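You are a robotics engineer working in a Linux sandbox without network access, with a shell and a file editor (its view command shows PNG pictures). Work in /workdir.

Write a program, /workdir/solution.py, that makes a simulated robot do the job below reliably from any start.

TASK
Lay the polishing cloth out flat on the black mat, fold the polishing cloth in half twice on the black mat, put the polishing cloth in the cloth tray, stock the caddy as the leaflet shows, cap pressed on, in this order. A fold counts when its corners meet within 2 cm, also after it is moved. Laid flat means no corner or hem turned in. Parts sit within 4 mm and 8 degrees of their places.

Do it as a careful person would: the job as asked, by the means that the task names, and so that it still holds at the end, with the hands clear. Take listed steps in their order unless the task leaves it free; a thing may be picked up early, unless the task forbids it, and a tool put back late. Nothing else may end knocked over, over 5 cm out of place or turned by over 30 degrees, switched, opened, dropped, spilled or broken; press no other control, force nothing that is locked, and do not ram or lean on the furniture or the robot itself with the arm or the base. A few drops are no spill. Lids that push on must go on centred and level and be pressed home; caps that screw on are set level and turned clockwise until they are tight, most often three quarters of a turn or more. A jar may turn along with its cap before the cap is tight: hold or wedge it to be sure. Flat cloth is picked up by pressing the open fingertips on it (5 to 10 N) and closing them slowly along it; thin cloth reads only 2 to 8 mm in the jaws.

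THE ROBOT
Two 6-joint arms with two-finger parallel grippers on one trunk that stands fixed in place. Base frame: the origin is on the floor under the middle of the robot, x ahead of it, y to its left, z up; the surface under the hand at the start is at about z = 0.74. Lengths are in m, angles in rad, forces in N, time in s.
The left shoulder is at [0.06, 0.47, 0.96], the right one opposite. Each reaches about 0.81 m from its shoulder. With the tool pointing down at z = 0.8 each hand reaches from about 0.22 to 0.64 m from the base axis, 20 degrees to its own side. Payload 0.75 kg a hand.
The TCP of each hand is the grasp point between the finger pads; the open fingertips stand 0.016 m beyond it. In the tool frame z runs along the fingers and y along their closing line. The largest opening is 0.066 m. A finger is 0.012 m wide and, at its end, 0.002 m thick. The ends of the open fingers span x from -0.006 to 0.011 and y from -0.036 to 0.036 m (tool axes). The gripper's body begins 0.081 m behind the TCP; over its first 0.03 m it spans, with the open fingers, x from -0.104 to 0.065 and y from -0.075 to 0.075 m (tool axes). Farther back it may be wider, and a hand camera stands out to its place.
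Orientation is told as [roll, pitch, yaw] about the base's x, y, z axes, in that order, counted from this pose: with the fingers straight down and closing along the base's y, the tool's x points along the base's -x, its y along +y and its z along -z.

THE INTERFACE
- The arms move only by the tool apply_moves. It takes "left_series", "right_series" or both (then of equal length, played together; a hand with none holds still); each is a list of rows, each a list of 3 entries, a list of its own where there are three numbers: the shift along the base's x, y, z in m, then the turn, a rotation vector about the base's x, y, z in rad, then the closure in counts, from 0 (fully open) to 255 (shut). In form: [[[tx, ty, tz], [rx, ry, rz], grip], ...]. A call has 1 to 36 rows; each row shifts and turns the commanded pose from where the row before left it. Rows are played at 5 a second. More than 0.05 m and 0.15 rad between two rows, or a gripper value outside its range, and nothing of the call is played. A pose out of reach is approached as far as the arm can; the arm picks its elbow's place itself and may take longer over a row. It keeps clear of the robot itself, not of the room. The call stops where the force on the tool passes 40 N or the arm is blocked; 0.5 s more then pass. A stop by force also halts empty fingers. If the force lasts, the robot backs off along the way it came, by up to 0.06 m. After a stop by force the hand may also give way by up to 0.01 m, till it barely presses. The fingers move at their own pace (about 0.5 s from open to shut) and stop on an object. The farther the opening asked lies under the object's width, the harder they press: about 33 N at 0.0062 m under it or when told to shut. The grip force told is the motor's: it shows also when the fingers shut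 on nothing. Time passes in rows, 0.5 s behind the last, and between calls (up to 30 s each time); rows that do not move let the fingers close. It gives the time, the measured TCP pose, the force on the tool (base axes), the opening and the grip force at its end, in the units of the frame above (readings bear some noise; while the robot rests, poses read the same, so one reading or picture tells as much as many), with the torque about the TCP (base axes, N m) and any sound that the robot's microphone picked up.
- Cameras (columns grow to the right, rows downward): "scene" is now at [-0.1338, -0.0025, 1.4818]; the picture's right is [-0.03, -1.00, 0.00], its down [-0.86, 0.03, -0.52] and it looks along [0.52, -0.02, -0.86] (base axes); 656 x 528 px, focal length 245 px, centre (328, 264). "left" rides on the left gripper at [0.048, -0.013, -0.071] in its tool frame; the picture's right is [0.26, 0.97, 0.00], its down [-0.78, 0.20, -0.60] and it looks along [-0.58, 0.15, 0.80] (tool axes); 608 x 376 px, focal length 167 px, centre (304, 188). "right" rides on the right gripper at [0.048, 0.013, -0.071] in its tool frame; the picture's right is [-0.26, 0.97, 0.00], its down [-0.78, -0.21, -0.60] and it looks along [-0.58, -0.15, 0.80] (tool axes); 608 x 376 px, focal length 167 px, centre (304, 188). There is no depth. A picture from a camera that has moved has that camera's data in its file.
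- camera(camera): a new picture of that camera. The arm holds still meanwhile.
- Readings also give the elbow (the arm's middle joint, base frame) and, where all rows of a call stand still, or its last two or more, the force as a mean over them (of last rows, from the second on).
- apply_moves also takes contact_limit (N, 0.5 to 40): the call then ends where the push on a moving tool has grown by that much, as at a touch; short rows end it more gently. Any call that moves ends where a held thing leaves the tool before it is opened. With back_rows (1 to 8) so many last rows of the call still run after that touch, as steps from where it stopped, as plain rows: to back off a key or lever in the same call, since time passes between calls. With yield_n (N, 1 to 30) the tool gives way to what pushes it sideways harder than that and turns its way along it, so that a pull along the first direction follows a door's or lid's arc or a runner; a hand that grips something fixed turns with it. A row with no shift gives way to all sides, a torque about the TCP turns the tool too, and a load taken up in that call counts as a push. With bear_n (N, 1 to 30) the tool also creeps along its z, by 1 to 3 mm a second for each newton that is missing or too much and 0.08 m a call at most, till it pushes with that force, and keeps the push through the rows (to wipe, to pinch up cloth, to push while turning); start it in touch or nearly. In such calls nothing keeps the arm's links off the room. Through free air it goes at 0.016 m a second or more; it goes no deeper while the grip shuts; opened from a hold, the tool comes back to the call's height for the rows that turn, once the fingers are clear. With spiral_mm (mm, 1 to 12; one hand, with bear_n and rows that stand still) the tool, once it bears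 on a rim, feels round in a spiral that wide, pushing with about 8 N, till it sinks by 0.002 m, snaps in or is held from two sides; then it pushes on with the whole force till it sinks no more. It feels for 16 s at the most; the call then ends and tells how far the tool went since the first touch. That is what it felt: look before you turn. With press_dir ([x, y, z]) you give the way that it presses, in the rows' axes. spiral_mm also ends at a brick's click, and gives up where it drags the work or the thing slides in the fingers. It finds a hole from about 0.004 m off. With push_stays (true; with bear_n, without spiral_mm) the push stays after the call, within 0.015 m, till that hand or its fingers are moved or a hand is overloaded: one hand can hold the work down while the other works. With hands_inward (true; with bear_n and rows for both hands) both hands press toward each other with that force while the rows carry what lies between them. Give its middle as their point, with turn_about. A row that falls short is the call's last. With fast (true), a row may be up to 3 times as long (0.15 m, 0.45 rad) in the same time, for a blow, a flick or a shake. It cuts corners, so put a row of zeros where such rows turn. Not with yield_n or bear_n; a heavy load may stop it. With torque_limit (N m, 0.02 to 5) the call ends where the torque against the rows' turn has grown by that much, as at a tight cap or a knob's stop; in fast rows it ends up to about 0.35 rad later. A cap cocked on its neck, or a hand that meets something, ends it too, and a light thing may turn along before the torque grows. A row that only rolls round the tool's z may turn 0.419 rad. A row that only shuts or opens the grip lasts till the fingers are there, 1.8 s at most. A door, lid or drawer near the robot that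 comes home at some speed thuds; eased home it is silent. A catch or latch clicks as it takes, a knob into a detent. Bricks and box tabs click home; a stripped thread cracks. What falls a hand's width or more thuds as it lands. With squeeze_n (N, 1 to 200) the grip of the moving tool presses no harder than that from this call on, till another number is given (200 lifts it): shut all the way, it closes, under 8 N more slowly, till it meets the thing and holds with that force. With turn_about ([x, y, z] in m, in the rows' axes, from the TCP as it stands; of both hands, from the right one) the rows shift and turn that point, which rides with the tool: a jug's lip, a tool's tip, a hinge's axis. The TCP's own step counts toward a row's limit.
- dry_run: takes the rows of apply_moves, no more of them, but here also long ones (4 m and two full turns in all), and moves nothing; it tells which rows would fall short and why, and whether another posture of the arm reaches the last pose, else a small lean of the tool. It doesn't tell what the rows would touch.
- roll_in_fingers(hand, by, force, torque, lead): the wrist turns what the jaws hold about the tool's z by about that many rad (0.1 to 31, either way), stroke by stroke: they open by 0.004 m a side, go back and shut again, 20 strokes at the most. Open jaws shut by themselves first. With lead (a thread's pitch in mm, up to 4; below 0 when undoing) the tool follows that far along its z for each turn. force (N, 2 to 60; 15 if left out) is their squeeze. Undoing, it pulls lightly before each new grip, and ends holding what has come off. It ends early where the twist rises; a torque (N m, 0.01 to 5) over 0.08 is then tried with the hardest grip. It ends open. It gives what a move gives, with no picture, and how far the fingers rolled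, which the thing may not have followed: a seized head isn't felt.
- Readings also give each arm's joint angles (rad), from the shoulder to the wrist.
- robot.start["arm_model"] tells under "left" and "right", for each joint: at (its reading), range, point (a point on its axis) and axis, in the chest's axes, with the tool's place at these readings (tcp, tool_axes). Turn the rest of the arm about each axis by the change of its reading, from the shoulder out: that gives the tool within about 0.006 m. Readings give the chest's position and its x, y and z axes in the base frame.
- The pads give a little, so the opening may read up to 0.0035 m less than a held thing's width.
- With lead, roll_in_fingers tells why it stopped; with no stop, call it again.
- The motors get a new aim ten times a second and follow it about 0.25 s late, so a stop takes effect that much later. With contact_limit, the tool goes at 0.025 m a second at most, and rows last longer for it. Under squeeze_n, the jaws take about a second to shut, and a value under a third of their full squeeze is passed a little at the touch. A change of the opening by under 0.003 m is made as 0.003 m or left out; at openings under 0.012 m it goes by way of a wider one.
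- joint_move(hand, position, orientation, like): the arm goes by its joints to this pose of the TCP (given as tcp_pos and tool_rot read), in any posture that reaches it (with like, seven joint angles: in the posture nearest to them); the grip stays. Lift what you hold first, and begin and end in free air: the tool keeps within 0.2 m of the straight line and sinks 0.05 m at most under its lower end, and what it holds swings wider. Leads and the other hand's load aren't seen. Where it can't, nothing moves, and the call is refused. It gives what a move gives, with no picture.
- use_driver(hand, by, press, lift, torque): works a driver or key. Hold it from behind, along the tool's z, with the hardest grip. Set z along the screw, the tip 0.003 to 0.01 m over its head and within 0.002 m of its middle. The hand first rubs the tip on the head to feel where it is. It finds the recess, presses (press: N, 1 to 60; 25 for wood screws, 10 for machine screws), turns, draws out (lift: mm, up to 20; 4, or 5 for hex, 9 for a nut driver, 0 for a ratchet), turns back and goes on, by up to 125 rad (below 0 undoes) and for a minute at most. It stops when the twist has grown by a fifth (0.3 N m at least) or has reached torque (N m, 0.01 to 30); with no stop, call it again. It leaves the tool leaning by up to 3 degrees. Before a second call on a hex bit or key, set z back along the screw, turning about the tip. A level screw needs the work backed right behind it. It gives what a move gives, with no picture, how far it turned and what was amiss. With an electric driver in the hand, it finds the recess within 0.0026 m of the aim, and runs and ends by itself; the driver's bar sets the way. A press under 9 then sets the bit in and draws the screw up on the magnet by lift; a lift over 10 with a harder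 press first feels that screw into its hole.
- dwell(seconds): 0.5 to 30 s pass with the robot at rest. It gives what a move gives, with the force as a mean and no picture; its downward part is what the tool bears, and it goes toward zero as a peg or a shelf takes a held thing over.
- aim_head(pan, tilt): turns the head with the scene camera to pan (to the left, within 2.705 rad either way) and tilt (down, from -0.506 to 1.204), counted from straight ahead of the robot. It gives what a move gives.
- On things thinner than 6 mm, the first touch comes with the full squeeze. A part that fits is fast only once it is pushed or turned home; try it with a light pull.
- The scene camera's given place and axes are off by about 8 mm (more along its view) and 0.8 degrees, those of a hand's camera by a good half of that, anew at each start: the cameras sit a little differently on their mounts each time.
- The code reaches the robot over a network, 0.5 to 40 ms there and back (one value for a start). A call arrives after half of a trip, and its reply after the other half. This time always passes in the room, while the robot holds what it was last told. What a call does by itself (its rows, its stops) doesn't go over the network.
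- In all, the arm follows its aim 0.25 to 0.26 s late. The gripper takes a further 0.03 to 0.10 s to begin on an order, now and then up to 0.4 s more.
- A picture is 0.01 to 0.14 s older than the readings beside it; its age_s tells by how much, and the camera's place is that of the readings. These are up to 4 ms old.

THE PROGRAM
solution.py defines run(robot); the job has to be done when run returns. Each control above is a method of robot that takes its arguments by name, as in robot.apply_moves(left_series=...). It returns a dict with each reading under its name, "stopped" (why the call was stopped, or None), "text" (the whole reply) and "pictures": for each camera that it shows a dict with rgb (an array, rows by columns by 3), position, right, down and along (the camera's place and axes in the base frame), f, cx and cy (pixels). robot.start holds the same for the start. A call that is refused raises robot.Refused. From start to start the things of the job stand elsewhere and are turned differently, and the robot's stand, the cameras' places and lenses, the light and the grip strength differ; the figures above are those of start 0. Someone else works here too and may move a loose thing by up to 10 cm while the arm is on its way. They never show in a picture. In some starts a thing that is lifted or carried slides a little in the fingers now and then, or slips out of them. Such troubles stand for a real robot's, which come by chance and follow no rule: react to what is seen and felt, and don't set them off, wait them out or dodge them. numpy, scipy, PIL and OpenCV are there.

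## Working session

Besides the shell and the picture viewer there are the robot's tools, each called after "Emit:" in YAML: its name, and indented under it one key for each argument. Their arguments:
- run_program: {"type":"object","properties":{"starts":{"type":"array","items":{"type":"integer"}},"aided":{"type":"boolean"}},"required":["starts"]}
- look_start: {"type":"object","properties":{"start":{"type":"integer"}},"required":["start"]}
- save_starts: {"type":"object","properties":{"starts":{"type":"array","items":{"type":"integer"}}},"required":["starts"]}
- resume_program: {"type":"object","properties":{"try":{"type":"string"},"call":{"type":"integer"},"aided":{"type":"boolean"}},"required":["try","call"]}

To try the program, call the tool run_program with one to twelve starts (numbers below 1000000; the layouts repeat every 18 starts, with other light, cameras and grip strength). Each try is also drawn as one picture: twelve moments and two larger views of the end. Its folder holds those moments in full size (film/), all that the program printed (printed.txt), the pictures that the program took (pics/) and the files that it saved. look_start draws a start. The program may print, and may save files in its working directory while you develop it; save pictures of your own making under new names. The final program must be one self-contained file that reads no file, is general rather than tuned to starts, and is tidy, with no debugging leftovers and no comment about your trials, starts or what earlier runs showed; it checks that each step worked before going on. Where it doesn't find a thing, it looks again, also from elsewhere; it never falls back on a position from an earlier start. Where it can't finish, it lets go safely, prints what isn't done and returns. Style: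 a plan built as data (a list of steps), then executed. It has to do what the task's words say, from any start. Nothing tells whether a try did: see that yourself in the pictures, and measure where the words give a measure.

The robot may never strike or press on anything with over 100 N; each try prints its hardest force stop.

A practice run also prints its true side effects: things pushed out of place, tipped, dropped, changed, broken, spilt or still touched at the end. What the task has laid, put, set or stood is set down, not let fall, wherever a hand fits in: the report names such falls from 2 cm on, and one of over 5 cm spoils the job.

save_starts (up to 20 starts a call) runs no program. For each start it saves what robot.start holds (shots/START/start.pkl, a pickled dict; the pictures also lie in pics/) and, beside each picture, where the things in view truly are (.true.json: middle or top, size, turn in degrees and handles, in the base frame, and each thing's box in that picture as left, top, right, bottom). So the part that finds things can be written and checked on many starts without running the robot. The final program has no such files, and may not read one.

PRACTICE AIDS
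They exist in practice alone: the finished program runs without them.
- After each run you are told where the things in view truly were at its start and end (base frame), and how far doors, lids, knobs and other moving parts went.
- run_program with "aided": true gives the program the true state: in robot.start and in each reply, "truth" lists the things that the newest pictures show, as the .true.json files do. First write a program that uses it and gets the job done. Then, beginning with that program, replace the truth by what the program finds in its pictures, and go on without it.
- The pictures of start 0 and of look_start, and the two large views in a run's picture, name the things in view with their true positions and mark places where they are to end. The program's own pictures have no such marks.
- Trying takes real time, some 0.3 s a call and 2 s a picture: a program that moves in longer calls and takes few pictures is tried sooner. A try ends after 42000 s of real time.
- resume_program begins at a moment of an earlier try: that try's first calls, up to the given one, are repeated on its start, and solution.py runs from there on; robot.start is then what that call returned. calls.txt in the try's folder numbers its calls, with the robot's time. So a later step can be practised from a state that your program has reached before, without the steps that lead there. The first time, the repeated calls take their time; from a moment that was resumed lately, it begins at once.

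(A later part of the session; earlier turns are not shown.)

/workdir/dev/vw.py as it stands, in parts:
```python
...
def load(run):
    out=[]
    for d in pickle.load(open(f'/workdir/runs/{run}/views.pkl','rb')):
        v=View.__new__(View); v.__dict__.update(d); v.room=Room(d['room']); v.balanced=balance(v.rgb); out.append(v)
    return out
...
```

```bash
cd /workdir; cat dev/src/25_survey.py dev/src/30_see.py dev/src/65_caddy.py dev/src/70_run.py
```

```text
# ---------------------------------------------------------------- the job's state

CLEAR_HEIGHT = TABLE + 0.15
# For the left hand, mirrored for the right: x, y, z, yaw from outward, lean, spin.
SURVEY_POSES = (
    (0.36, 0.16, 0.98, -0.1, -0.25, 0.0),
    (0.33, 0.15, 0.93, -0.2, 0.35, 1.0),
    (0.44, 0.13, 0.93, 0.5, 0.10, 2.1),
    (0.53, 0.17, 0.95, -0.7, 0.30, 0.6),
    (0.55, 0.30, 0.94, 0.1, 0.00, -0.9),
    (0.47, 0.20, 0.92, -0.1, 0.45, -2.1),
    (0.38, 0.33, 0.95, -0.8, 0.20, -0.3),
    (0.30, 0.22, 0.96, 0.6, 0.15, -0.7),
)


class Job:
    """The rig and what is known of the room and the things."""

    def __init__(self, robot):
        self.rig = Rig(robot)
        self.room = self.tray = self.caddy = self.leaflet = None
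        self.parts, self.stocked = {}, []
        self.cap_pressed = False
        self.caddy_shift = np.zeros(3)

    def rest_pose(self, arm):
        return np.array([0.2, arm.side * 0.44, 1.03]), tool_axes(-arm.side * 0.2)

    def off_wall(self, pose):
        """The pose, moved so far from the side wall that the hand can turn."""
        return np.maximum(pose[0], [-np.inf, self.room.right + 0.17, -np.inf]) if self.room else pose[0], pose[1]

    def lift(self, *arms):
        """Takes the fingertips straight up, above all that stands on the table, and away from the wall."""
        high = {arm: arm.within_reach(at_height(arm.tip, CLEAR_HEIGHT), arm.pose[1])
                for arm in arms if arm.tip[2] < CLEAR_HEIGHT - 0.018}
        if high:
            self.rig.follow({arm: [pose, self.off_wall(pose)] for arm, pose in high.items()}, 0.035)

    def approach(self, arm, pose):
        """Brings an empty hand over the table, and straight down to a pose."""
        above = at_height(pose[0], max(pose[0][2], CLEAR_HEIGHT + 0.01)), pose[1]
        self.park(*(other for other in self.rig.arms.values() if other is not arm))
        self.lift(arm)
        self.rig.swing({arm: self.off_wall(above)})
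        if self.rig.follow({arm: [above, pose]}):
            raise Failed("a hand struck something")

    def look_from(self, arm, pose):
        self.approach(arm, pose)
        self.rig.call("dwell", seconds=0.5)
        return self.rig.look(arm)

    def park(self, *arms):
        """Takes the hands out of the head's view of the table."""
        arms = arms or self.rig.arms.values()
        away = [arm for arm in arms if np.linalg.norm(arm.place - self.rest_pose(arm)[0]) > 0.04]
        if away:
            self.lift(*away)
            self.rig.swing({arm: self.rest_pose(arm) for arm in away})

    def overview(self):
        self.park()
        return self.rig.look()


def survey(job):
    """Calibrates cameras and arms on the edges of the mat and the table."""
    rig = job.rig
    rig.call("aim_head", pan=0.0, tilt=0.95)
    scene = job.overview()
    room = rough_room(scene)
    room, _ = adjust(rig, room, [scene], [table_outline(scene)], (10, 6, 4))
    taken = {arm: [] for arm in rig.arms.values()}
    for x, y, z, yaw, lean, spin in SURVEY_POSES:
        goals = {}
        for arm in taken:
            place = np.array([x, arm.side * y, z])
            axes = tool_axes(arm.outward(place) + arm.side * yaw, lean) @ rot_z(arm.side * spin)
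            goals[arm] = place, axes
        rig.swing(goals)
        rig.call("dwell", seconds=0.5)
        for arm, views in taken.items():
            views.append(rig.look(arm))
    views, outlines = [scene], [table_outline(scene)]
    for own in taken.values():
        hidden = finger_shadow(own)
        views += own
        outlines += [table_outline(view, hidden) for view in own]
    job.room, shares = adjust(rig, room, views, outlines, (30, 25, 20, 14, 10, 6, 4, 3, 2, 2, 1.5))
    if min(shares.values()) < 0.25:
        raise Failed("the pictures of the mat and the table do not agree")


# ---------------------------------------------------------------- seeing the things

TRAY_SIDE = 0.22
TRAY_FLOOR = TABLE + 0.004
TRAY_RIM = TABLE + 0.024


class Plan:
    """A picture redrawn as seen from above, on one level."""

    def __init__(self, view, z, low, high, step=0.001):
        self.low, self.step, self.z = np.asarray(low, float)[:2], step, z
        xs, ys = (np.arange(low[k], high[k], step) for k in (0, 1))
        self.places = np.dstack(np.meshgrid(xs, ys, [z], indexing="ij"))
        pixels = view.pixels(self.places).astype(np.float32)
        self.seen = view.shows(pixels) & ((self.places - view.place) @ view.axes[:, 2] > 0.01)
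        self.rgb = cv2.remap(view.rgb, pixels, None, cv2.INTER_CUBIC).astype(np.float32)
        self.rgb[~self.seen] = 0

    def outline(self, mask):
        contours, _ = cv2.findContours(mask.astype(np.uint8), cv2.RETR_EXTERNAL, cv2.CHAIN_APPROX_NONE)
        contour = max(contours, key=cv2.contourArea)[:, 0, ::-1]
        return np.c_[self.low + self.step * contour, np.full(len(contour), self.z)]

    def at(self, image, points):
        cells = (np.asarray(points)[..., :2] - self.low) / self.step
        return ndimage.map_coordinates(image.astype(np.float32), np.moveaxis(cells, -1, 0), order=1)


def table_plan(view, room, z, step=0.001):
    return Plan(view, z, (room.near - 0.01, room.right), (room.far - 0.12, room.left + 0.08), step)


def blobs(mask, least):
    """The mask's connected parts of at least `least` pixels, largest first."""
    count, labels, stats, _ = cv2.connectedComponentsWithStats(mask.astype(np.uint8))
    order = sorted(range(1, count), key=lambda k: -stats[k, 4])
    return [labels == k for k in order if stats[k, 4] >= least]


def is_yellow(c):
    r, g, b = c[..., 0], c[..., 1], c[..., 2]
    return (g > 0.64 * r) & (g < 1.08 * r) & (b < 0.47 * g) & (r > 40)


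def is_white(c):
    return (c[..., 2] > 0.55 * c[..., 0]) & (c[..., 1] < 1.08 * c[..., 0]) & (c[..., 1] > 0.78 * c[..., 0]) & (c[..., 1] > 95)


def box_around(points):
    """The least rectangle round level points: middle, yaw of its first side, and sides."""
    (x, y), sides, angle = cv2.minAreaRect((points[:, :2] * 1000).astype(np.float32))
    return np.array([x / 1000, y / 1000, points[0, 2]]), np.radians(angle), np.array(sides) / 1000


@dataclass
class Tip:
    """A corner of the cloth's outline, the ways of its two edges, and how unlike a hem's corner it is."""
    place: np.ndarray
    ways: list
    doubt: float
    blunt: float


class Cloth:
    """The cloth's outline from above. Its corners run near left, near right, far right, far left."""

    def __init__(self, view, room, z=MAT_TOP + 0.001):
        self.plan = plan = table_plan(view, room, z)
        parts = blobs(is_yellow(plan.rgb), 4000)
        if not parts:
            raise Failed("the cloth is not in view")
        tint = np.minimum(plan.rgb[..., 0], plan.rgb[..., 1]) - plan.rgb[..., 2]
        rim = cv2.dilate(parts[0].astype(np.uint8), np.ones((5, 5))) > 0
        core = cv2.erode(parts[0].astype(np.uint8), np.ones((7, 7))) > 0
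        self.mask = ndimage.binary_fill_holes(blobs(core | rim & (tint > 0.48 * np.median(tint[parts[0]])), 1)[0])
        self.outline = plan.outline(self.mask)
        self.area = self.mask.sum() * plan.step ** 2
        self.middle = plan.places[self.mask].mean(0)
        self.centre, yaw, sides = box_around(self.outline)
        quarter = int(np.round(yaw / (np.pi / 2)))
        self.yaw, self.sides = yaw - quarter * np.pi / 2, np.roll(sides, quarter)
        self.ahead, self.leftward = heading(self.yaw), heading(self.yaw + np.pi / 2)
        self.depth = ndimage.distance_transform_edt(self.mask) * plan.step
        if self.area < min(OPEN_AREA, 0.85 * sides.prod()):
            self.yaw = room.mat_yaw
        diagonals = quarters(self.yaw) + np.roll(quarters(self.yaw), 1, 0)
        self.corners = np.array([self.outline[np.argmax(self.outline @ d)] + 0.001 * d for d in diagonals])

    @property
    def is_flat(self):
        """All four corners are out, and no hem is turned in."""
        edges = np.roll(self.corners, -1, 0) - self.corners
        lengths = np.linalg.norm(edges, axis=1)
        inside = np.abs(np.cross(self.outline[:, None] - self.corners, edges)[..., 2] / lengths).min(1)
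        square = [tip.place for tip in self.tips() if tip.doubt < 1.6]
        return (lengths.min() > 0.285 and self.area > 0.086 and inside.max() < 0.016
                and all(any(apart(corner, place) < 0.01 for place in square) for corner in self.corners))

    def tips(self):
        """Points of the outline that look like a corner of the hem."""
        smooth = ndimage.gaussian_filter1d(self.outline, 1.5, axis=0, mode="wrap")
        run = np.r_[0.0, np.cumsum(np.linalg.norm(np.diff(smooth, axis=0), axis=1))]
        ring = np.stack([np.interp(np.arange(0.0, run[-1], 0.001), run, c) for c in smooth.T], 1)
        back, on = np.roll(ring, 24, 0) - ring, np.roll(ring, -24, 0) - ring
        sense = np.sign(np.cross(ring, np.roll(ring, -1, 0))[:, 2].sum())
        angles = np.arctan2(sense * np.cross(on, back)[:, 2], (on * back).sum(1)) % (2 * np.pi)
        tips = []
        for k in np.nonzero((angles == ndimage.minimum_filter1d(angles, 41, mode="wrap")) & (angles < 2.25))[0]:
            legs = [ring[(k + side * np.arange(7, 38)) % len(ring)] for side in (-1, 1)]
            ways = [unit(leg[-8:].mean(0) - leg[:8].mean(0)) for leg in legs]
            bent = sum(np.std(np.cross(leg, way)[:, 2]) for leg, way in zip(legs, ways))
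            doubt = abs(np.arccos(np.clip(ways[0] @ ways[1], -1, 1)) - np.pi / 2) / 0.35 + bent / 0.002
            steps = np.linalg.lstsq(np.c_[ways[0], -ways[1]], legs[1].mean(0) - legs[0].mean(0), rcond=None)[0]
            blunt = np.linalg.norm(ring - legs[0].mean(0) - steps[0] * ways[0], axis=1).min()
            tips.append(Tip(ring[k] - 0.002 * unit(ways[0] + ways[1]), ways, doubt, blunt))
        return tips

    def free_mat(self, room, beyond=0.0):
        """For each place of the plan, how far it is from the mat's edge and from other things."""
        plan = self.plan
        inside = room.mat_margin(plan.places) > 0
        bare = inside & ~ndimage.binary_dilation(self.mask, iterations=5)
        bright = plan.rgb.max(-1)
        things = ndimage.binary_opening(bare & (bright > 1.9 * np.percentile(bright[bare], 30)), iterations=3)
        things |= ndimage.binary_opening(~inside & ~self.mask & is_white(plan.rgb), iterations=3)
        return ndimage.distance_transform_edt((room.mat_margin(plan.places) > -beyond) & ~things) * plan.step

    def rim(self, start, way):
        """Where a line from a point in the cloth leaves it."""
        line = start + np.arange(0.0, 0.45, 0.001)[:, None] * way
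        return line[np.nonzero(self.plan.at(self.mask, line) > 0.5)[0].max(initial=0)]




def find_tray(view, room):
    """The tray's middle on its floor, and its yaw."""
    plan = Plan(view, TRAY_RIM, (room.near - 0.01, room.right + 0.01), (0.7, room.mat[1]), 0.002)
    white = ndimage.binary_fill_holes(ndimage.binary_closing(is_white(plan.rgb), iterations=2))
    for part in blobs(cv2.morphologyEx(white.astype(np.uint8), cv2.MORPH_OPEN, np.ones((21, 21))), 8000):
        middle, yaw, sides = box_around(plan.outline(part))
        if np.abs(sides - TRAY_SIDE).max() < 0.03:
            return at_height(middle, TRAY_FLOOR), (yaw + np.pi / 4) % (np.pi / 2) - np.pi / 4
    raise Failed("the tray is not in view")


# ---------------------------------------------------------------- the caddy in the way

# Where the left hand comes down at the end of the second fold: the far left corner of that room.
FOLDING_ROOM = np.array([0.585, 0.185])


def move_caddy(job, shift):
    """Lifts the measured caddy by its middle well and sets it down aside."""
    rig, arm = job.rig, job.rig.left
    well = job.caddy.seat(BLOWER).at(0.004)
    outward = arm.outward(well)
    pose = arm.within_reach(well, tool_axes(outward + wrap(2 * (job.caddy.yaw - outward)) / 2))
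    arm.grip = 0
    job.approach(arm, (pose[0] + 0.025 * UP, pose[1]))
    hover(rig, arm, pose, 0.022)
    haul(rig, arm, [pose], 0.008)
    rig.stand({arm: [255] * 8}, squeeze_n=200.0)
    try:
        if arm.width < 1.7 * WELLS[BLOWER][1]:
            raise Failed("the caddy is not in the fingers")
        haul(rig, arm, [(pose[0] + 0.012 * UP + share * shift, pose[1]) for share in (0, 1)], 0.012)
        haul(rig, arm, [(pose[0] + shift - 0.001 * UP, pose[1])], 0.005)
        job.caddy_shift = job.caddy_shift + shift
    finally:
        let_go(rig, arm)


def stands_on_cloth(view, caddy):
    """The cloth runs up to a stretch of the plate's edge, and does not lie over it."""
    points, ways, owners = caddy_edges()
    edge, inward = (column[owners == "plate"] @ rot_z(caddy.yaw).T for column in (points, ways))
    inside, outside = (is_yellow(colours_at(view.rgb, view.pixels(caddy.middle + edge + step)))
                       for step in (0.005 * inward, -0.006 * inward - 0.008 * UP))
    note('on cloth?', inside.sum(), outside.sum())  # DBG
    return outside.sum() >= 4 and inside.sum() < outside.sum() / 4


def free_cloth(job):
    """Takes the caddy off the cloth, where it stands on it."""
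    for _ in range(3):
        view = job.overview()
        rough = rough_caddy(view, job.room)
        if rough is None or not stands_on_cloth(view, rough):
            return
        away = rough.middle - Cloth(view, job.room).middle
        if not stands_on_cloth(measure_caddy(job, rough, BLOWER), job.caddy):
            return
        across = heading(job.caddy.yaw + np.pi / 2)
        move_caddy(job, 0.042 * np.sign(across @ away) * across)
    raise Failed("the caddy stands on the cloth")


def in_folding_room(caddy):
    """How far the caddy's wells reach into the room that the left hand needs."""
    rims = np.concatenate([well.foot + well.kind.radius * ROUND for well in caddy.wells()])
    return (FOLDING_ROOM[1] - rims[rims[:, 0] < FOLDING_ROOM[0], 1]).max(initial=0.0)


def make_room(job):
    for _ in range(3):
        rough = rough_caddy(job.overview(), job.room)
        if rough and not in_folding_room(rough):
            return
        measure_caddy(job, rough, BLOWER)
        if not (depth := in_folding_room(job.caddy)):
            return
        move_caddy(job, np.array([0.0, depth + 0.012, 0.0]))
    raise Failed("the caddy is in the way")


def put_caddy_back(job):
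    if np.linalg.norm(job.caddy_shift) > 0.03:
        measure_caddy(job, rough_caddy(job.overview(), job.room), BLOWER)
        move_caddy(job, -job.caddy_shift)


# ---------------------------------------------------------------- the plan

@dataclass(frozen=True)
class Step:
    """What is done and by which function; how often it may fail; the step that the work is then
    taken up at, if not this one; and the step without which it cannot be done."""
    name: str
    action: Callable
    tries: int = 2
    back_to: str = None
    needs: str = "measure the table"


PLAN = [
    Step("measure the table", survey, needs=None),
    Step("take the caddy off the cloth", free_cloth),
    Step("lay the cloth out flat", lay_flat),
    Step("make room for folding", make_room, needs="lay the cloth out flat"),
    Step("fold the cloth in half", fold_once, 4, "lay the cloth out flat", "lay the cloth out flat"),
    Step("turn the halved cloth", turn_strip, 3, "lay the cloth out flat", "fold the cloth in half"),
    Step("fold the cloth in half again", fold_again, 3, "lay the cloth out flat", "turn the halved cloth"),
    Step("put the cloth in the tray", put_in_tray, 3, needs="fold the cloth in half again"),
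    Step("put the caddy back", put_caddy_back),
    Step("put the dropper bottle in the caddy", partial(stock, kind=BOTTLE), 1),
    Step("press the cap on", partial(stock, kind=CAP), 1, needs="put the dropper bottle in the caddy"),
    Step("put the dust blower in the caddy", partial(stock, kind=BLOWER), 1),
    Step("put the swab tube in the caddy", partial(stock, kind=TUBE), 1),
]


def clear_hands(job):
    """Lets go of the cloth, and takes both hands away from the table."""
    for action in (let_cloth_go, Job.park):
        try:
            action(job)
        except Failed as trouble:
            print(f"While clearing the hands, {trouble}.")


def execute(job, plan):
    """Works through the plan; gives the names of the steps that are not done."""
    names = [step.name for step in plan]
    failures, done, index = dict.fromkeys(names, 0), {None}, 0
    while index < len(plan):
        step, index = plan[index], index + 1
        if step.needs not in done:
            continue
        try:
            step.action(job)
            done.add(step.name)
            stage_end(job, step)  # DBG
        except Failed as trouble:
            print(f"Could not {step.name}: {trouble}.")
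            stage_end(job, step, trouble)  # DBG
            clear_hands(job)
            failures[step.name] += 1
            if failures[step.name] < step.tries:
                index = names.index(step.back_to or step.name)
                done -= set(names[index:])
    return [name for name in names if name not in done]


def run(robot):
    job = Job(robot)
    undone = execute(job, PLAN)
    clear_hands(job)
    print("Not done: " + "; ".join(undone) + "." if undone else "All done.")
```

```bash
cd /workdir; cat dev/build.py dev/dbg.py dev/xh.py dev/xc.py dev/x45.py; cat dev/q6.py dev/q7.py dev/r5.py dev/tv.py
```

```text
import sys,glob,re
parts=[open(f).read().strip('\n') for f in sorted(glob.glob('/workdir/dev/src/*.py'))]
src='\n\n\n'.join(parts)+'\n'
open('/workdir/dev/lib.py','w').write(src)
if sys.argv[1:]==['final']:
    open('/workdir/solution.py','w').write(''.join(l for l in src.splitlines(True) if not l.rstrip().endswith('# DBG')))
elif len(sys.argv)>1:
    open('/workdir/solution.py','w').write(src+''.join('\n\n'+open('/workdir/dev/'+a).read() for a in sys.argv[1:]))
import pickle, time, os
np.set_printoptions(precision=4, suppress=True, linewidth=170)
TRUTH = {}
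NCALL = [0]
def note_truth(r):
    for t in r.get('truth') or []:
        TRUTH[t['name'] + ('*' if 'top' in t else '')] = t
class Spy:
    def __init__(self, robot):
        self.robot, self.start, self.Refused = robot, robot.start, robot.Refused
        note_truth(robot.start)
    def __getattr__(self, name):
        def f(**kw):
            r = getattr(self.robot, name)(**kw)
            NCALL[0] += 1
            note_truth(r)
            for l in r.get('text', '').splitlines():
                if ('sound' in l or 'heard' in l or 'click' in l) and 'snap' not in l: print('   [call %d %s]' % (NCALL[0], l[:80]))
            if r.get('stopped') and 'left the tool' not in r['stopped']: print('   [call %d stopped: %s]' % (NCALL[0], str(r['stopped'])[:150]))
            return r
        return f
def mine(job, p):
    m = TRUTH['black mat*']['top']
    return job.room.mat + (np.asarray(p) - m) @ rot_z(job.room.mat_yaw).T
def cloth_truth(job, tag=''):
    t = TRUTH['polishing cloth']
    c = mine(job, t['own_corners'])
    print(tag, 'call', NCALL[0], 'open', t['lies_open'], 'top', t['top_z'], 'corners', np.round(c, 3).tolist(), 'clock %.0f' % (time.time() - T0))
    return c
def save_state(job):
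    r = job.rig
    d = {k: v for k, v in vars(job).items() if k not in ('rig', 'room')}
    pickle.dump((job.room.numbers, r.scene_error, {h: (a.error, a.mount, a.lead, a.grip) for h, a in r.arms.items()}, TRUTH, NCALL[0]), open('state%d.pkl' % NCALL[0], 'wb'))
def load_state(robot, path):
    room, se, arms, tr, NCALL[0] = pickle.load(open(path, 'rb'))
    TRUTH.update(tr)
    rb = Spy(robot)
    st = dict(pickle.load(open('/workdir/shots/0/start.pkl', 'rb')))
    real = rb.start
    rb.start = st
    job = Job(rb)
    job.room, job.rig.scene_error = Room(room), se
    for h, a in job.rig.arms.items():
        a.error, a.mount, a.lead, a.grip = arms[h]
        if 'left_width' in real: a.read(real)
    job.rig.call('dwell', seconds=0.5)
    return job
T0 = time.time()
def run(robot):
    import traceback
    try: main(robot)
    except Exception as e:
        print('ERR', repr(e), [f'{f.name}:{f.lineno}' for f in traceback.extract_tb(e.__traceback__)][1:])
def mm(v): return (np.asarray(v) * 1e3).round().astype(int).tolist()
def note(*a): print(' ', *a)
PEEK = [False]
def peek(rig):
    if PEEK[0]:
        rig.look(); print('   corners', [mm(np.array(c) - [0, 0, .742]) for c in TRUTH['polishing cloth']['own_corners']])
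def variant():
    for i in range(100):
        try:
            os.close(os.open('/workdir/v/lock%d' % i, os.O_CREAT | os.O_EXCL)); return i
        except FileExistsError: pass

JOB = [None]; ORDER = [None]; STAGE = ['']; RES = []; LINE = []; PICS = []; PROBES = ['arch', 'lifted', 'spine', 'held', 'picked']; STOP = [True]; TIMES = [0]
X, Y = np.eye(3)[:2]
SHORT = {'lay the cloth out flat': 'flat', 'fold the cloth in half': 'f1', 'turn the halved cloth': 'turn', 'fold the cloth in half again': 'f2', 'put the cloth in the tray': 'tray'}
def say(*a): LINE.append(' '.join(map(str, a)))
def note(*a): say(*a)
def report(job, cl, on_mat): TIMES[0] += 1
def record(**k): RES.append(k); pickle.dump(RES, open('res.pkl', 'wb'))
def truth(job=None): return mine(JOB[0], TRUTH['polishing cloth']['own_corners'])[ORDER[0] or [0, 1, 2, 3]]
def set_order():
    """nl, nr, fr, fl of the flat cloth"""
    ORDER[0] = None; c = truth(); m = c.mean(0)
    ORDER[0] = [int(np.argmax((c - m) @ d)) for d in ([-1, 1, 0], [-1, -1, 0], [1, -1, 0], [1, 1, 0])]; TRUTH['order'] = ORDER[0]
def gaps(tag):
    c = truth()
    if tag[:2] in ('f1', 'tu'): say('%s %d,%d' % (tag, *mm([apart(c[3], c[0]), apart(c[2], c[1])])))
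    else:
        c = c[[1, 2, 3, 0]]; d = c - c[0]
        say('%s x %d %d %d y %d %d %d W%d' % (tag, *mm(d[1:, 0]), *mm(d[1:, 1]), mm(max(np.linalg.norm(a - b) for a in c for b in c))))
def probe(rig, tag, extra=None):
    L, R = rig.left, rig.right
    if tag in PROBES or tag in PICS: rig.look()
    record(stage=STAGE[0], tag=tag, c=truth(), L=L.tip, R=R.tip, w=(L.width, R.width), extra=extra, call=NCALL[0])
    if tag in PICS: rig.look(L); rig.look(R)
    if tag == 'lifted': say('s%.1f' % extra[0])
    if tag == 'picked': say('w%.1f' % (R.width * 1e3))
def stage_end(job, step, trouble=None):
    name = SHORT.get(step.name); STAGE[0] = {'flat': 'f1', 'f1': 'turn', 'turn': 'f2', 'f2': 'tray'}.get(name, STAGE[0])
    if trouble:
        say('FAIL@%d' % NCALL[0])
        if STOP[0] and name in ('turn', 'f2', 'tray') or name == 'f1' and 'meet' in str(trouble) and STOP[0]: clear_hands(job); job.rig.look(); gaps(name); record(stage=name, tag='end', c=truth(), call=NCALL[0]); raise SystemError
        return
    if name or step.name == 'measure the table':
        job.overview()
        if name == 'flat': set_order(); say('flat%d' % TIMES[0])
        elif name and name != 'f1': gaps('%s@%d' % (name, NCALL[0]))
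        record(stage=name, tag='end', c=truth(), call=NCALL[0]); save_state(job)
def resume(robot, path):
    job = JOB[0] = load_state(robot, '/workdir/runs/' + path); ORDER[0] = TRUTH.get('order'); return job
def true_at(job, name): return mine(job, TRUTH[name]['centre'])
def probe_caddy(*a): pass
def probe_seat(*a): pass
def probe_cap(*a): pass
def probe_seen(*a): pass
def probe_held(*a): pass
def seated(job):
    job.overview(); c = TRUTH['cleaning caddy']; cd = Caddy(at_height(c['centre'], c['foot_top_z'][0]), np.radians(c['yaw']))
    say('END', *['%s%s' % (k.name[-4:], mm(np.array(TRUTH[k.name]['centre']) - cd.seat(k).at(k.height / 2))) + (' t%d' % TRUTH[k.name]['tilt']) * (TRUTH[k.name]['tilt'] > 3) for k in KINDS if k.name in TRUTH])
VARS = [{}]
def main(robot):
    V = variant() % len(VARS); globals().update(VARS[V]); say('V%d' % V); PICS.extend(['arch']); STOP[0] = True
    try:
        job = JOB[0] = Job(Spy(robot)); undone = execute(job, PLAN); clear_hands(job); seated(job); say(undone)
    except SystemError: pass
    finally: print(' | '.join(LINE))
import sys,pickle; sys.path.insert(0,'/workdir/dev')
import lib
from lib import *
np.set_printoptions(precision=2,suppress=True,linewidth=170)
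st=pickle.load(open('/workdir/shots/0/start.pkl','rb'))
class Rb: start=st
lib.probe=lambda *a:0; lib.note=print
for x0,y0,yaw in ((.335,.02,0),(.35,0,-.08),(.32,.03,.08),(.36,0,.05),(.36,0,-.12)):
  for e in (-.04,.04):
    rig=Rig(Rb); L,R=rig.left,rig.right; along=heading(yaw); out=np.cross(UP,along)
    for a in (L,R): a.error=np.r_[[0]*8,e,e,-e,[0]*6]
    def play(paths,**o):
        for a,p in paths.items(): a.joints=p[-1]; log[a].extend(p)
    rig.play=play; rig.open_to=lambda *a:0; log={L:[],R:[]}
    t=np.array([x0,y0,.76]); L.joints=L.inverse(*tip_pose(t,side_axes(L,-out,.7)),ROLLED_WRIST); R.joints=R.inverse(*tip_pose(t-.105*out-.02*along-.013*UP,tool_axes(bearing(-along),.25)))
    try: turn_over(rig,out,{L:L.tip+.21*along,R:R.tip+.25*along}); draw_out(rig); r='ok'
    except Failed as f: r=f
    print(x0,y0,yaw,e,r,np.round([Q["left"],Q["right"]],2),*[(np.abs(np.diff(log[a],axis=0)).max().round(2),np.min(log[a],0)[2:],np.max(log[a],0)[2:]) for a in (L,R)])
import sys,pickle; sys.path.insert(0,'/workdir/dev')
import lib
from lib import *
np.set_printoptions(precision=2,suppress=True,linewidth=190)
st=pickle.load(open('/workdir/shots/0/start.pkl','rb')); L,R=Arm('left',st),Arm('right',st)
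lib.JOINT_LOW[[3,5]]=-9; lib.JOINT_HIGH[[3,5]]=9
X,Y=np.eye(3)[:2]
for xc,y0 in ((.435,.02),):
  near={L:np.array([0,0,0,1.5,0,0.]),R:np.zeros(6)}
  for ph,u,h,bl,br,pr in ((0,-1,.017,.7,1.57,.25),(.3,-.97,.05,.5,1.3,.6),(.7,-.8,.08,.3,.9,.9),(1.1,-.45,.1,.15,.5,1.25),(1.57,0,.105,0,0,1.57),(2.0,.45,.1,-.15,-.15,2),(2.4,.8,.08,-.3,-.3,2.4),(2.7,.97,.05,-.5,-.5,2.8),(2.85,1,.016,-.75,-.8,3.14),(3.0,1,.016,-.75,-.8,3.14),(3.0,1,.016,-.65,-.8,3.14)):
    o=[];B=[]
    for a,b,r,y,p in ((L,bl,.106,y0,ph),(R,br,.13,y0-.105,pr)):
        ax=turn(p*Y)@side_axes(a,-a.side*Y,b); q=a.inverse(*tip_pose(np.array([xc+r*u,y,MAT_TOP+h*r/.106**1 if 0 else MAT_TOP+h]),ax),near[a])
        if q is None: o.append(None); continue
        near[a]=q; bb=a.balls(q,0); B.append(bb); o+= [q[2:],'x%.3f z%.3f'%((bb[0][:19,0]-bb[1][:19]).min(),(bb[0][10:,2]-bb[1][10:]).min())]
    print(ph,*o,'%.3f'%gap_between(*B) if len(B)>1 else '')
import sys,glob,pickle,numpy as np
mm=lambda v:' '.join('%3d'%round(x*1e3) for x in v)
for r in sorted(sum((glob.glob(f'/workdir/runs/{a}') for a in sys.argv[1:]),[])):
    R={x['tag']:x for x in pickle.load(open(r+'/res.pkl','rb')) if x['stage']=='f2'}
    if 'held' not in R or 'end' not in R: continue
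    s,h,e=R['spine'],R['held'],R['end']
    print(r[-3:],'est',mm((s['extra'][3]-s['c'][2])[:2]),'| slide',mm((h['c'][1]-s['c'][1])[:2]),'then',mm((e['c'][1]-h['c'][1])[:2]),'| c1-tip',mm((h['c'][1]-h['L'])),'| L3-tip',mm(s['c'][3]-s['L']),'>',mm(h['c'][3]-h['L']),'>',mm(e['c'][3]-h['L']),'| L4',mm(s['c'][0]-s['L']),'>',mm(e['c'][0]-h['L']))
# tv.py RUN stage[,stage] cols half [tag]: top views centred on the cloth at the recorded stage ends
import sys,glob,json,os,cv2,pickle,numpy as np
run,stages,cols,half=sys.argv[1],sys.argv[2].split(','),int(sys.argv[3]),float(sys.argv[4]); ims=[]; N=1900//cols
for st in stages:
  for r in sorted(glob.glob(f'/workdir/runs/{run}')):
    if not os.path.exists(r+'/res.pkl'): continue
    rec=[x for x in pickle.load(open(r+'/res.pkl','rb')) if x['stage']==st.split(':')[0] and x['tag']==(st+':end').split(':')[1]]
    if not rec: continue
    calls=[l.split() for l in open(r+'/calls.txt') if l.split() and l.split()[0].isdigit()]
    pics=sorted(glob.glob(r+'/pics/*.png'),key=lambda f:int(os.path.basename(f).split('_')[0]))
    n=sum(1 for c in calls if c[3].startswith('camera') and int(c[0])>rec[-1]['call']); f=pics[len(pics)-1-n]
    j=json.load(open(f[:-4]+'.json')); im=cv2.imread(f)
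    def top(c,half,N):
        X,Y=np.meshgrid(np.linspace(c[0]+half,c[0]-half,N),np.linspace(c[1]+half,c[1]-half,N),indexing='ij'); P=np.dstack([X,Y,X*0+.747])-j['position']
        c3=P@np.array([j['right'],j['down'],j['along']]).T
        return cv2.remap(im,(c3[...,:2]/c3[...,2:]*j['f']+[j['cx']-.5,j['cy']-.5]).astype(np.float32),None,cv2.INTER_CUBIC),X,Y
    o,X,Y=top(rec[-1]['c'].mean(0),.25,100); o=o.astype(float); m=(o[...,1]>.64*o[...,2])&(o[...,1]<1.08*o[...,2])&(o[...,0]<.47*o[...,1])&(o[...,2]>60)
    o=top((np.median(X[m]),np.median(Y[m])),half,N)[0]; cv2.putText(o,r[-3:]+' '+st,(4,14),0,.45,(0,0,255),2); ims.append(o)
while len(ims)%cols: ims.append(ims[0]*0)
cv2.imwrite('/workdir/v/a.png',np.vstack([np.hstack(ims[i:i+cols]) for i in range(0,len(ims),cols)]))
```

```bash
cd /workdir; python3 dev/r5.py '103_*' '099_*'; cat dev/r4.py; ls runs | tail -30
```

```text
329 est   1  -2 | slide  -5   0 then  -3  -5 | c1-tip  36  21 -10 | L3-tip -42   5  11 >  35  21   1 >  37  26  -6 | L4 -39  17  -6 >  38  30   8
330 est  -6   1 | slide  -7   0 then   1   0 | c1-tip  41  23 -12 | L3-tip -34   9   2 >  28  10  11 >  31  26  -8 | L4 -34  16  -7 >  28  22  14
331 est   2  -2 | slide  -8   0 then  -1   1 | c1-tip  27  31 -13 | L3-tip -38  15  -4 >  36  24   4 >  46  25 -12 | L4 -48  14 -11 > -51 -70   0
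332 est   1  -3 | slide  -4  -3 then  -2   7 | c1-tip  39  28 -11 | L3-tip -46   4   2 >  33  24  -3 >  42  37  -7 | L4 -43  16  -8 >  39  41  -2
333 est  -2  -3 | slide -14   2 then  -1   3 | c1-tip  30  28 -12 | L3-tip -41  14  -8 >  31  22  -6 >  40  25 -10 | L4 -48  15 -18 >  47  30 -12
335 est  -3   1 | slide  -8  -1 then  -4   8 | c1-tip  40  23 -12 | L3-tip -42   7   1 >  36   8  16 >  37  32  -8 | L4 -31  22 -18 >  24  29  21
336 est  -2   1 | slide  -7   0 then  10 -14 | c1-tip  40  26 -14 | L3-tip -41   8   3 >  34  21  -2 >  47  12 -10 | L4 -49  15  -3 >  63  11 -14
337 est  -5  -2 | slide  -9   1 then   0  -2 | c1-tip  37  23 -13 | L3-tip -38  14  -8 >  32  21  -2 >  37  22  -9 | L4 -43  20 -20 >  29  28 -11
338 est   2  -6 | slide  -2  -1 then  -3   0 | c1-tip  41  22 -12 | L3-tip -39  10   3 >  32   5  12 >  34  24  -5 | L4 -39  20 -10 >  35  30   7
339 est   1  -4 | slide  -6   0 then  -4   6 | c1-tip  34  31 -14 | L3-tip -39   9   7 >  30   9  17 >  27  34  -8 | L4 -42  17  -6 >  29  33  10
340 est   2  -4 | slide  -4  -1 then  -1   3 | c1-tip  44  23 -11 | L3-tip -45   8  -3 >  35  22  -4 >  43  28  -8 | L4 -50  15  -9 >  47  36 -10
342 est -26  23 | slide  -3  -3 then  -1   1 | c1-tip  51  25 -13 | L3-tip -17  11   8 >  12  11  11 >  11  25 -12 | L4 -39   2  -8 >  41  23  -5
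343 est  -2   1 | slide  -6   1 then  -7  10 | c1-tip  44  20 -13 | L3-tip -44   8   5 >  37   8  16 >  29  35 -10 | L4 -43  18  -7 >  44  27  -9
344 est   1   2 | slide -13  -6 then  -5   6 | c1-tip  41  13 -12 | L3-tip -38   8   5 >  31   3  11 >  28  23  -8 | L4 -41  14  -5 >  39  13  -9
345 est   2  -5 | slide  -6  -2 then  -4  12 | c1-tip  35  28 -13 | L3-tip -35  -1   2 >  30   4   9 >  28  34  -9 | L4 -41  13  -4 >  45  22 -10
346 est  -4   1 | slide  -4  -1 then  -3   2 | c1-tip  48  17 -11 | L3-tip -39  18  -5 >  33  -2  14 >  26  30   2 | L4 -50  22 -13 > -23  22  -2
349 est   0  -4 | slide  -7   0 then  -2   3 | c1-tip  43  24 -13 | L3-tip -43   0   7 >  28  23  -6 >  37  26  -9 | L4 -40  19  -4 >  30  35   3
350 est  -5  -1 | slide  -6   0 then  -4   8 | c1-tip  49  21 -13 | L3-tip -39   2   8 >  35  13  10 >  32  33 -10 | L4 -38  19  -5 >  34  47  -9
352 est   2  -3 | slide  -6  -1 then  -6   2 | c1-tip  38  25 -13 | L3-tip -38  10   4 >  35  10  10 >  29  30  -8 | L4 -36  20  -6 >  31  20  15
353 est  -4   1 | slide -16   4 then  -3   4 | c1-tip  36  27 -11 | L3-tip -40  19  -8 >  31  25  -5 >  36  31  -7 | L4 -47  21 -15 >  55  17  -6
356 est  -4  -4 | slide  -7   0 then  -1   0 | c1-tip  42  28 -15 | L3-tip -39   7   1 >  34   6  11 >  30  27  -8 | L4 -42  17  -8 >  32  31   4
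359 est   3  -2 | slide -14  -4 then  -4   7 | c1-tip  17  36 -13 | L3-tip -21   9   5 >  17   9  10 >   5  29  -5 | L4 -41   2  -4 >  39  25  -3
import sys,glob,pickle,numpy as np
mm=lambda v:' '.join('%3d'%round(x*1e3) for x in v)
for r in sorted(sum((glob.glob(f'/workdir/runs/{a}') for a in sys.argv[1:]),[])):
    R={(x['stage'],x['tag']):x for x in pickle.load(open(r+'/res.pkl','rb'))}
    if ('turn','end') not in R: continue
    o=r[-3:]
    for k in (('f1','end'),('turn','end')):
        c=R[k]['c']; al=(c[1]-c[0])*[1,1,0]; al/=np.linalg.norm(al); M=np.array([al,np.cross([0,0,1],al)])
        o+=' | %s yaw %4.0f near %s far %s len %s'%(k[0],np.degrees(np.arctan2(al[1],al[0])),mm(M@(c[3]-c[0])),mm(M@(c[2]-c[1])),mm([np.linalg.norm(c[1]-c[0]),np.linalg.norm(c[2]-c[3])]))
    print(o)
098_start322
098_start325
098_start327
099_start329
099_start330
099_start331
099_start332
099_start333
099_start334
099_start335
099_start336
099_start337
099_start338
099_start339
099_start340
100_start339
101_start339
102_start339
103_start342
103_start343
103_start344
103_start345
103_start346
103_start347
103_start349
103_start350
103_start352
103_start353
103_start356
103_start359
```

```bash
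cd /workdir; cat dev/hb.py; python3 dev/tv.py '103_*' f2,tray 8 0.115
```

```text
# hb.py RUN tag side cols x0 x1 y0 y1 scale: hand picture taken with the probe `tag`
import sys,glob,os,cv2,pickle,numpy as np
run,tag,side=sys.argv[1:4]; cols,x0,x1,y0,y1=map(int,sys.argv[4:9]); sc=float(sys.argv[9]); ims=[]
for tag in tag.split(','):
 for r in sorted(glob.glob(f'/workdir/runs/{run}')):
    calls=[l.split() for l in open(r+'/calls.txt')]; pics=sorted(glob.glob(r+'/pics/*.png'),key=lambda f:int(os.path.basename(f).split('_')[0]))
    xs=[x for x in pickle.load(open(r+'/res.pkl','rb')) if x['tag']==tag]
    if not xs: continue
    n=sum(1 for c in calls if c[3].startswith('camera') and int(c[0])>xs[-1]['call']); im=cv2.imread(pics[len(pics)-1-n+{'scene':0,'left':1,'right':2}[side]])
    if side!='scene': im=im[::-1,::-1]
    im=cv2.resize(np.ascontiguousarray(im[y0:y1,x0:x1]),None,fx=sc,fy=sc,interpolation=cv2.INTER_CUBIC); cv2.putText(im,r[-3:]+' '+tag,(2,14),0,.45,(0,0,255),1); ims.append(im)
while len(ims)%cols: ims.append(ims[0]*0)
cv2.imwrite('/workdir/v/a.png',np.vstack([np.hstack(ims[i:i+cols]) for i in range(0,len(ims),cols)]))
```

View /workdir/v/a.png

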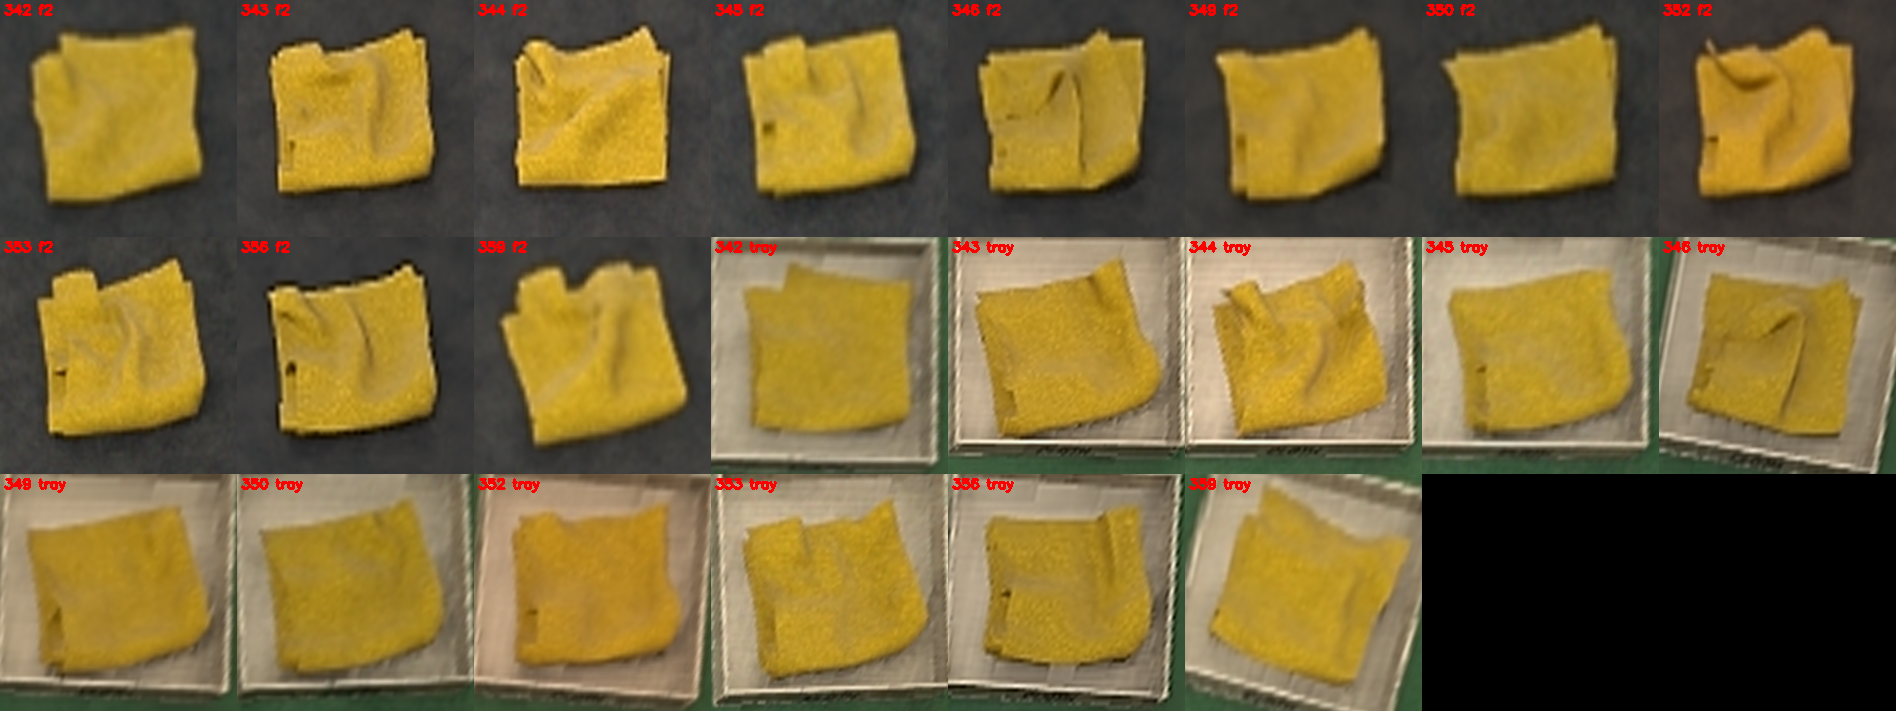

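```bash
cd /workdir; cat > dev/r6.py <<'E'
import sys,glob,pickle,numpy as np
mm=lambda v:' '.join('%3d'%round(x*1e3) for x in v)
A=[]
for r in sorted(sum((glob.glob(f'/workdir/runs/{a}') for a in sys.argv[1:]),[])):
    try: R={(x['stage'],x['tag']):x for x in pickle.load(open(r+'/res.pkl','rb'))}
    except FileNotFoundError: continue
    if ('f2','end') not in R: continue
    o=r.split('/')[-1].replace('start',''); row=[]
    k=('turn','end') if ('turn','end') in R else ('f2','before')
    c=R[k]['c']; v=np.r_[(c[3]-c[0])[:2],(c[2]-c[1])[:2]]; o+=' near/far '+mm(v); row+=list(v)
    for k in (('f2','end'),('tray','end')):
        if k not in R: row+=[np.nan]*10; continue
        c=R[k]['c'][[1,2,3,0]]; d=c-c[0]; W=max(np.linalg.norm(a-b) for a in c for b in c)
        o+=' | x %s y %s z %s W%d'%(mm(d[1:,0]),mm(d[1:,1]),mm(d[1:,2]),W*1e3); row+=list(d[1:].T.ravel())+[W]
    print(o); A.append(row)
A=np.array(A); print('median',mm(np.nan_to_num(np.nanmedian(A,0)))); print('mad*1.5',mm(np.nan_to_num(1.5*np.nanmedian(abs(A-np.nanmedian(A,0)),0))))
E
python3 dev/r6.py '099_*' '103_*'; python3 dev/hb.py '103_*' arch left 4 130 480 60 330 1.35
```

```text
099_329 near/far   4   0   3   4 | x   0   4   5 y   4  10  14 z   2   4  18 W23 | x   3  12  22 y   1   3  -1 z   2   4   6 W22
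099_330 near/far   5   4   5   1 | x   4 -11 -14 y   1   3  -1 z   2   4  26 W30 | x   4 -13   0 y  -1  -3   3 z   2   3   3 W17
099_331 near/far   5   2   4   0 | x   6  20 -77 y   0  -7 -102 z   3   1  13 W136 | x   6 100 103 y   0 -108 -116 z  11   0   0 W155
099_332 near/far   4  -2   2  -2 | x   0   5   2 y   3   2   6 z   2   4   9 W11
099_333 near/far   5  -1   4   2 | x   4  11  18 y   2  -6  -1 z   2   2   0 W18 | x   6  14  25 y   0 -13 -16 z   2   3   0 W29
099_335 near/far   4  -3   3   0 | x   3   1 -12 y   1   1  -2 z   2   4  33 W35
099_336 near/far   4  -4   3  -1 | x   3  -3  13 y   0   0  -1 z   2   4   0 W16 | x   2  -6  15 y   1   0  -5 z   2   4   1 W21
099_337 near/far   5  -4   5   3 | x   5   0  -8 y   2   1   7 z   2   4   2 W13 | x   7   5  13 y  -4  -4   0 z   2   3   4 W13
099_338 near/far   3  -1   3   4 | x   3  -4  -3 y   3   2   8 z   3   7  19 W20 | x   5   5  21 y   0  -6 -20 z   2   4   1 W29
099_339 near/far   7   2   6  -1 | x   5  -3  -1 y   1  -3  -4 z   3   6  24 W24 | x   6   1  10 y  -2  -8  -4 z   2   4   6 W12
099_340 near/far   0  -4   0   5 | x  -1   0   4 y   4   2  10 z   1   3   1 W10 | x   1   7  17 y  -1  -4   2 z   1   2   2 W17
103_342 near/far  25   4  21 -27 | x  25 -39  -9 y -28  -1  -3 z   5   1   8 W69 | x  23 -35  -4 y -38  -1   8 z   5   2   1 W68
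103_343 near/far   4  -3   3   5 | x   2  -8   7 y   3   5  -3 z   3   3   4 W17 | x   2  -8  16 y   1   1  -1 z   3   4   0 W24
103_344 near/far   4  -5   3  -3 | x  -4  -8   3 y   0   4  -6 z   3   4   3 W14 | x  -4 -12  11 y  -5  -6  -5 z   5   4   3 W23
103_345 near/far   6   0   6   0 | x   6  -3  14 y   1  -6 -18 z   3   4   3 W22 | x   5 -10   8 y  -2 -11  -5 z   2   3   3 W18
103_346 near/far   5  -5   6   3 | x   4 -19 -68 y   4  11   4 z   2  13   9 W72 | x   4 -12 -60 y   1   7  12 z   3   5   9 W65
103_349 near/far   3  -2   1   3 | x   0  -4 -11 y   3  -1   8 z   2   4  16 W20 | x   1  -2  -2 y   0  -9   1 z   2   4   6 W10
103_350 near/far   3  -3   2   3 | x   1 -13 -11 y   4   4  18 z   3   3   4 W21 | x   1 -15   1 y   2  -4   6 z   2   3   3 W18
103_352 near/far   6   2   4  -2 | x   4  -3  -1 y   0   3  -7 z   3   5  28 W28 | x   4  -4  16 y   0   0  -6 z   2   4   2 W20
103_353 near/far   4  -2   3  -1 | x   4   3  22 y   0   0 -14 z   2   4   5 W26 | x   3  -2  16 y   0  -2  -4 z   2   3   1 W18
103_356 near/far   5  -2   5   2 | x   4 -11  -9 y   2  -1   3 z   3   7  19 W21 | x   6 -10   3 y  -7  -7  -1 z   2   5   3 W16
103_359 near/far  18   1  17 -17 | x  17  -8  26 y -16 -14 -18 z   8   8  10 W34 | x   6 -14  27 y -27 -11 -20 z   0   5   0 W42
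median   5  -2   4   1   4  -3  -1   2   1  -1   3   4   9  22   4  -5  14   0  -4  -2   2   4   3  21
mad*1.5   1   3   2   4   2   8  14   2   3  10   1   2  11   9   3  11  11   2   6   5   0   2   2   7
```

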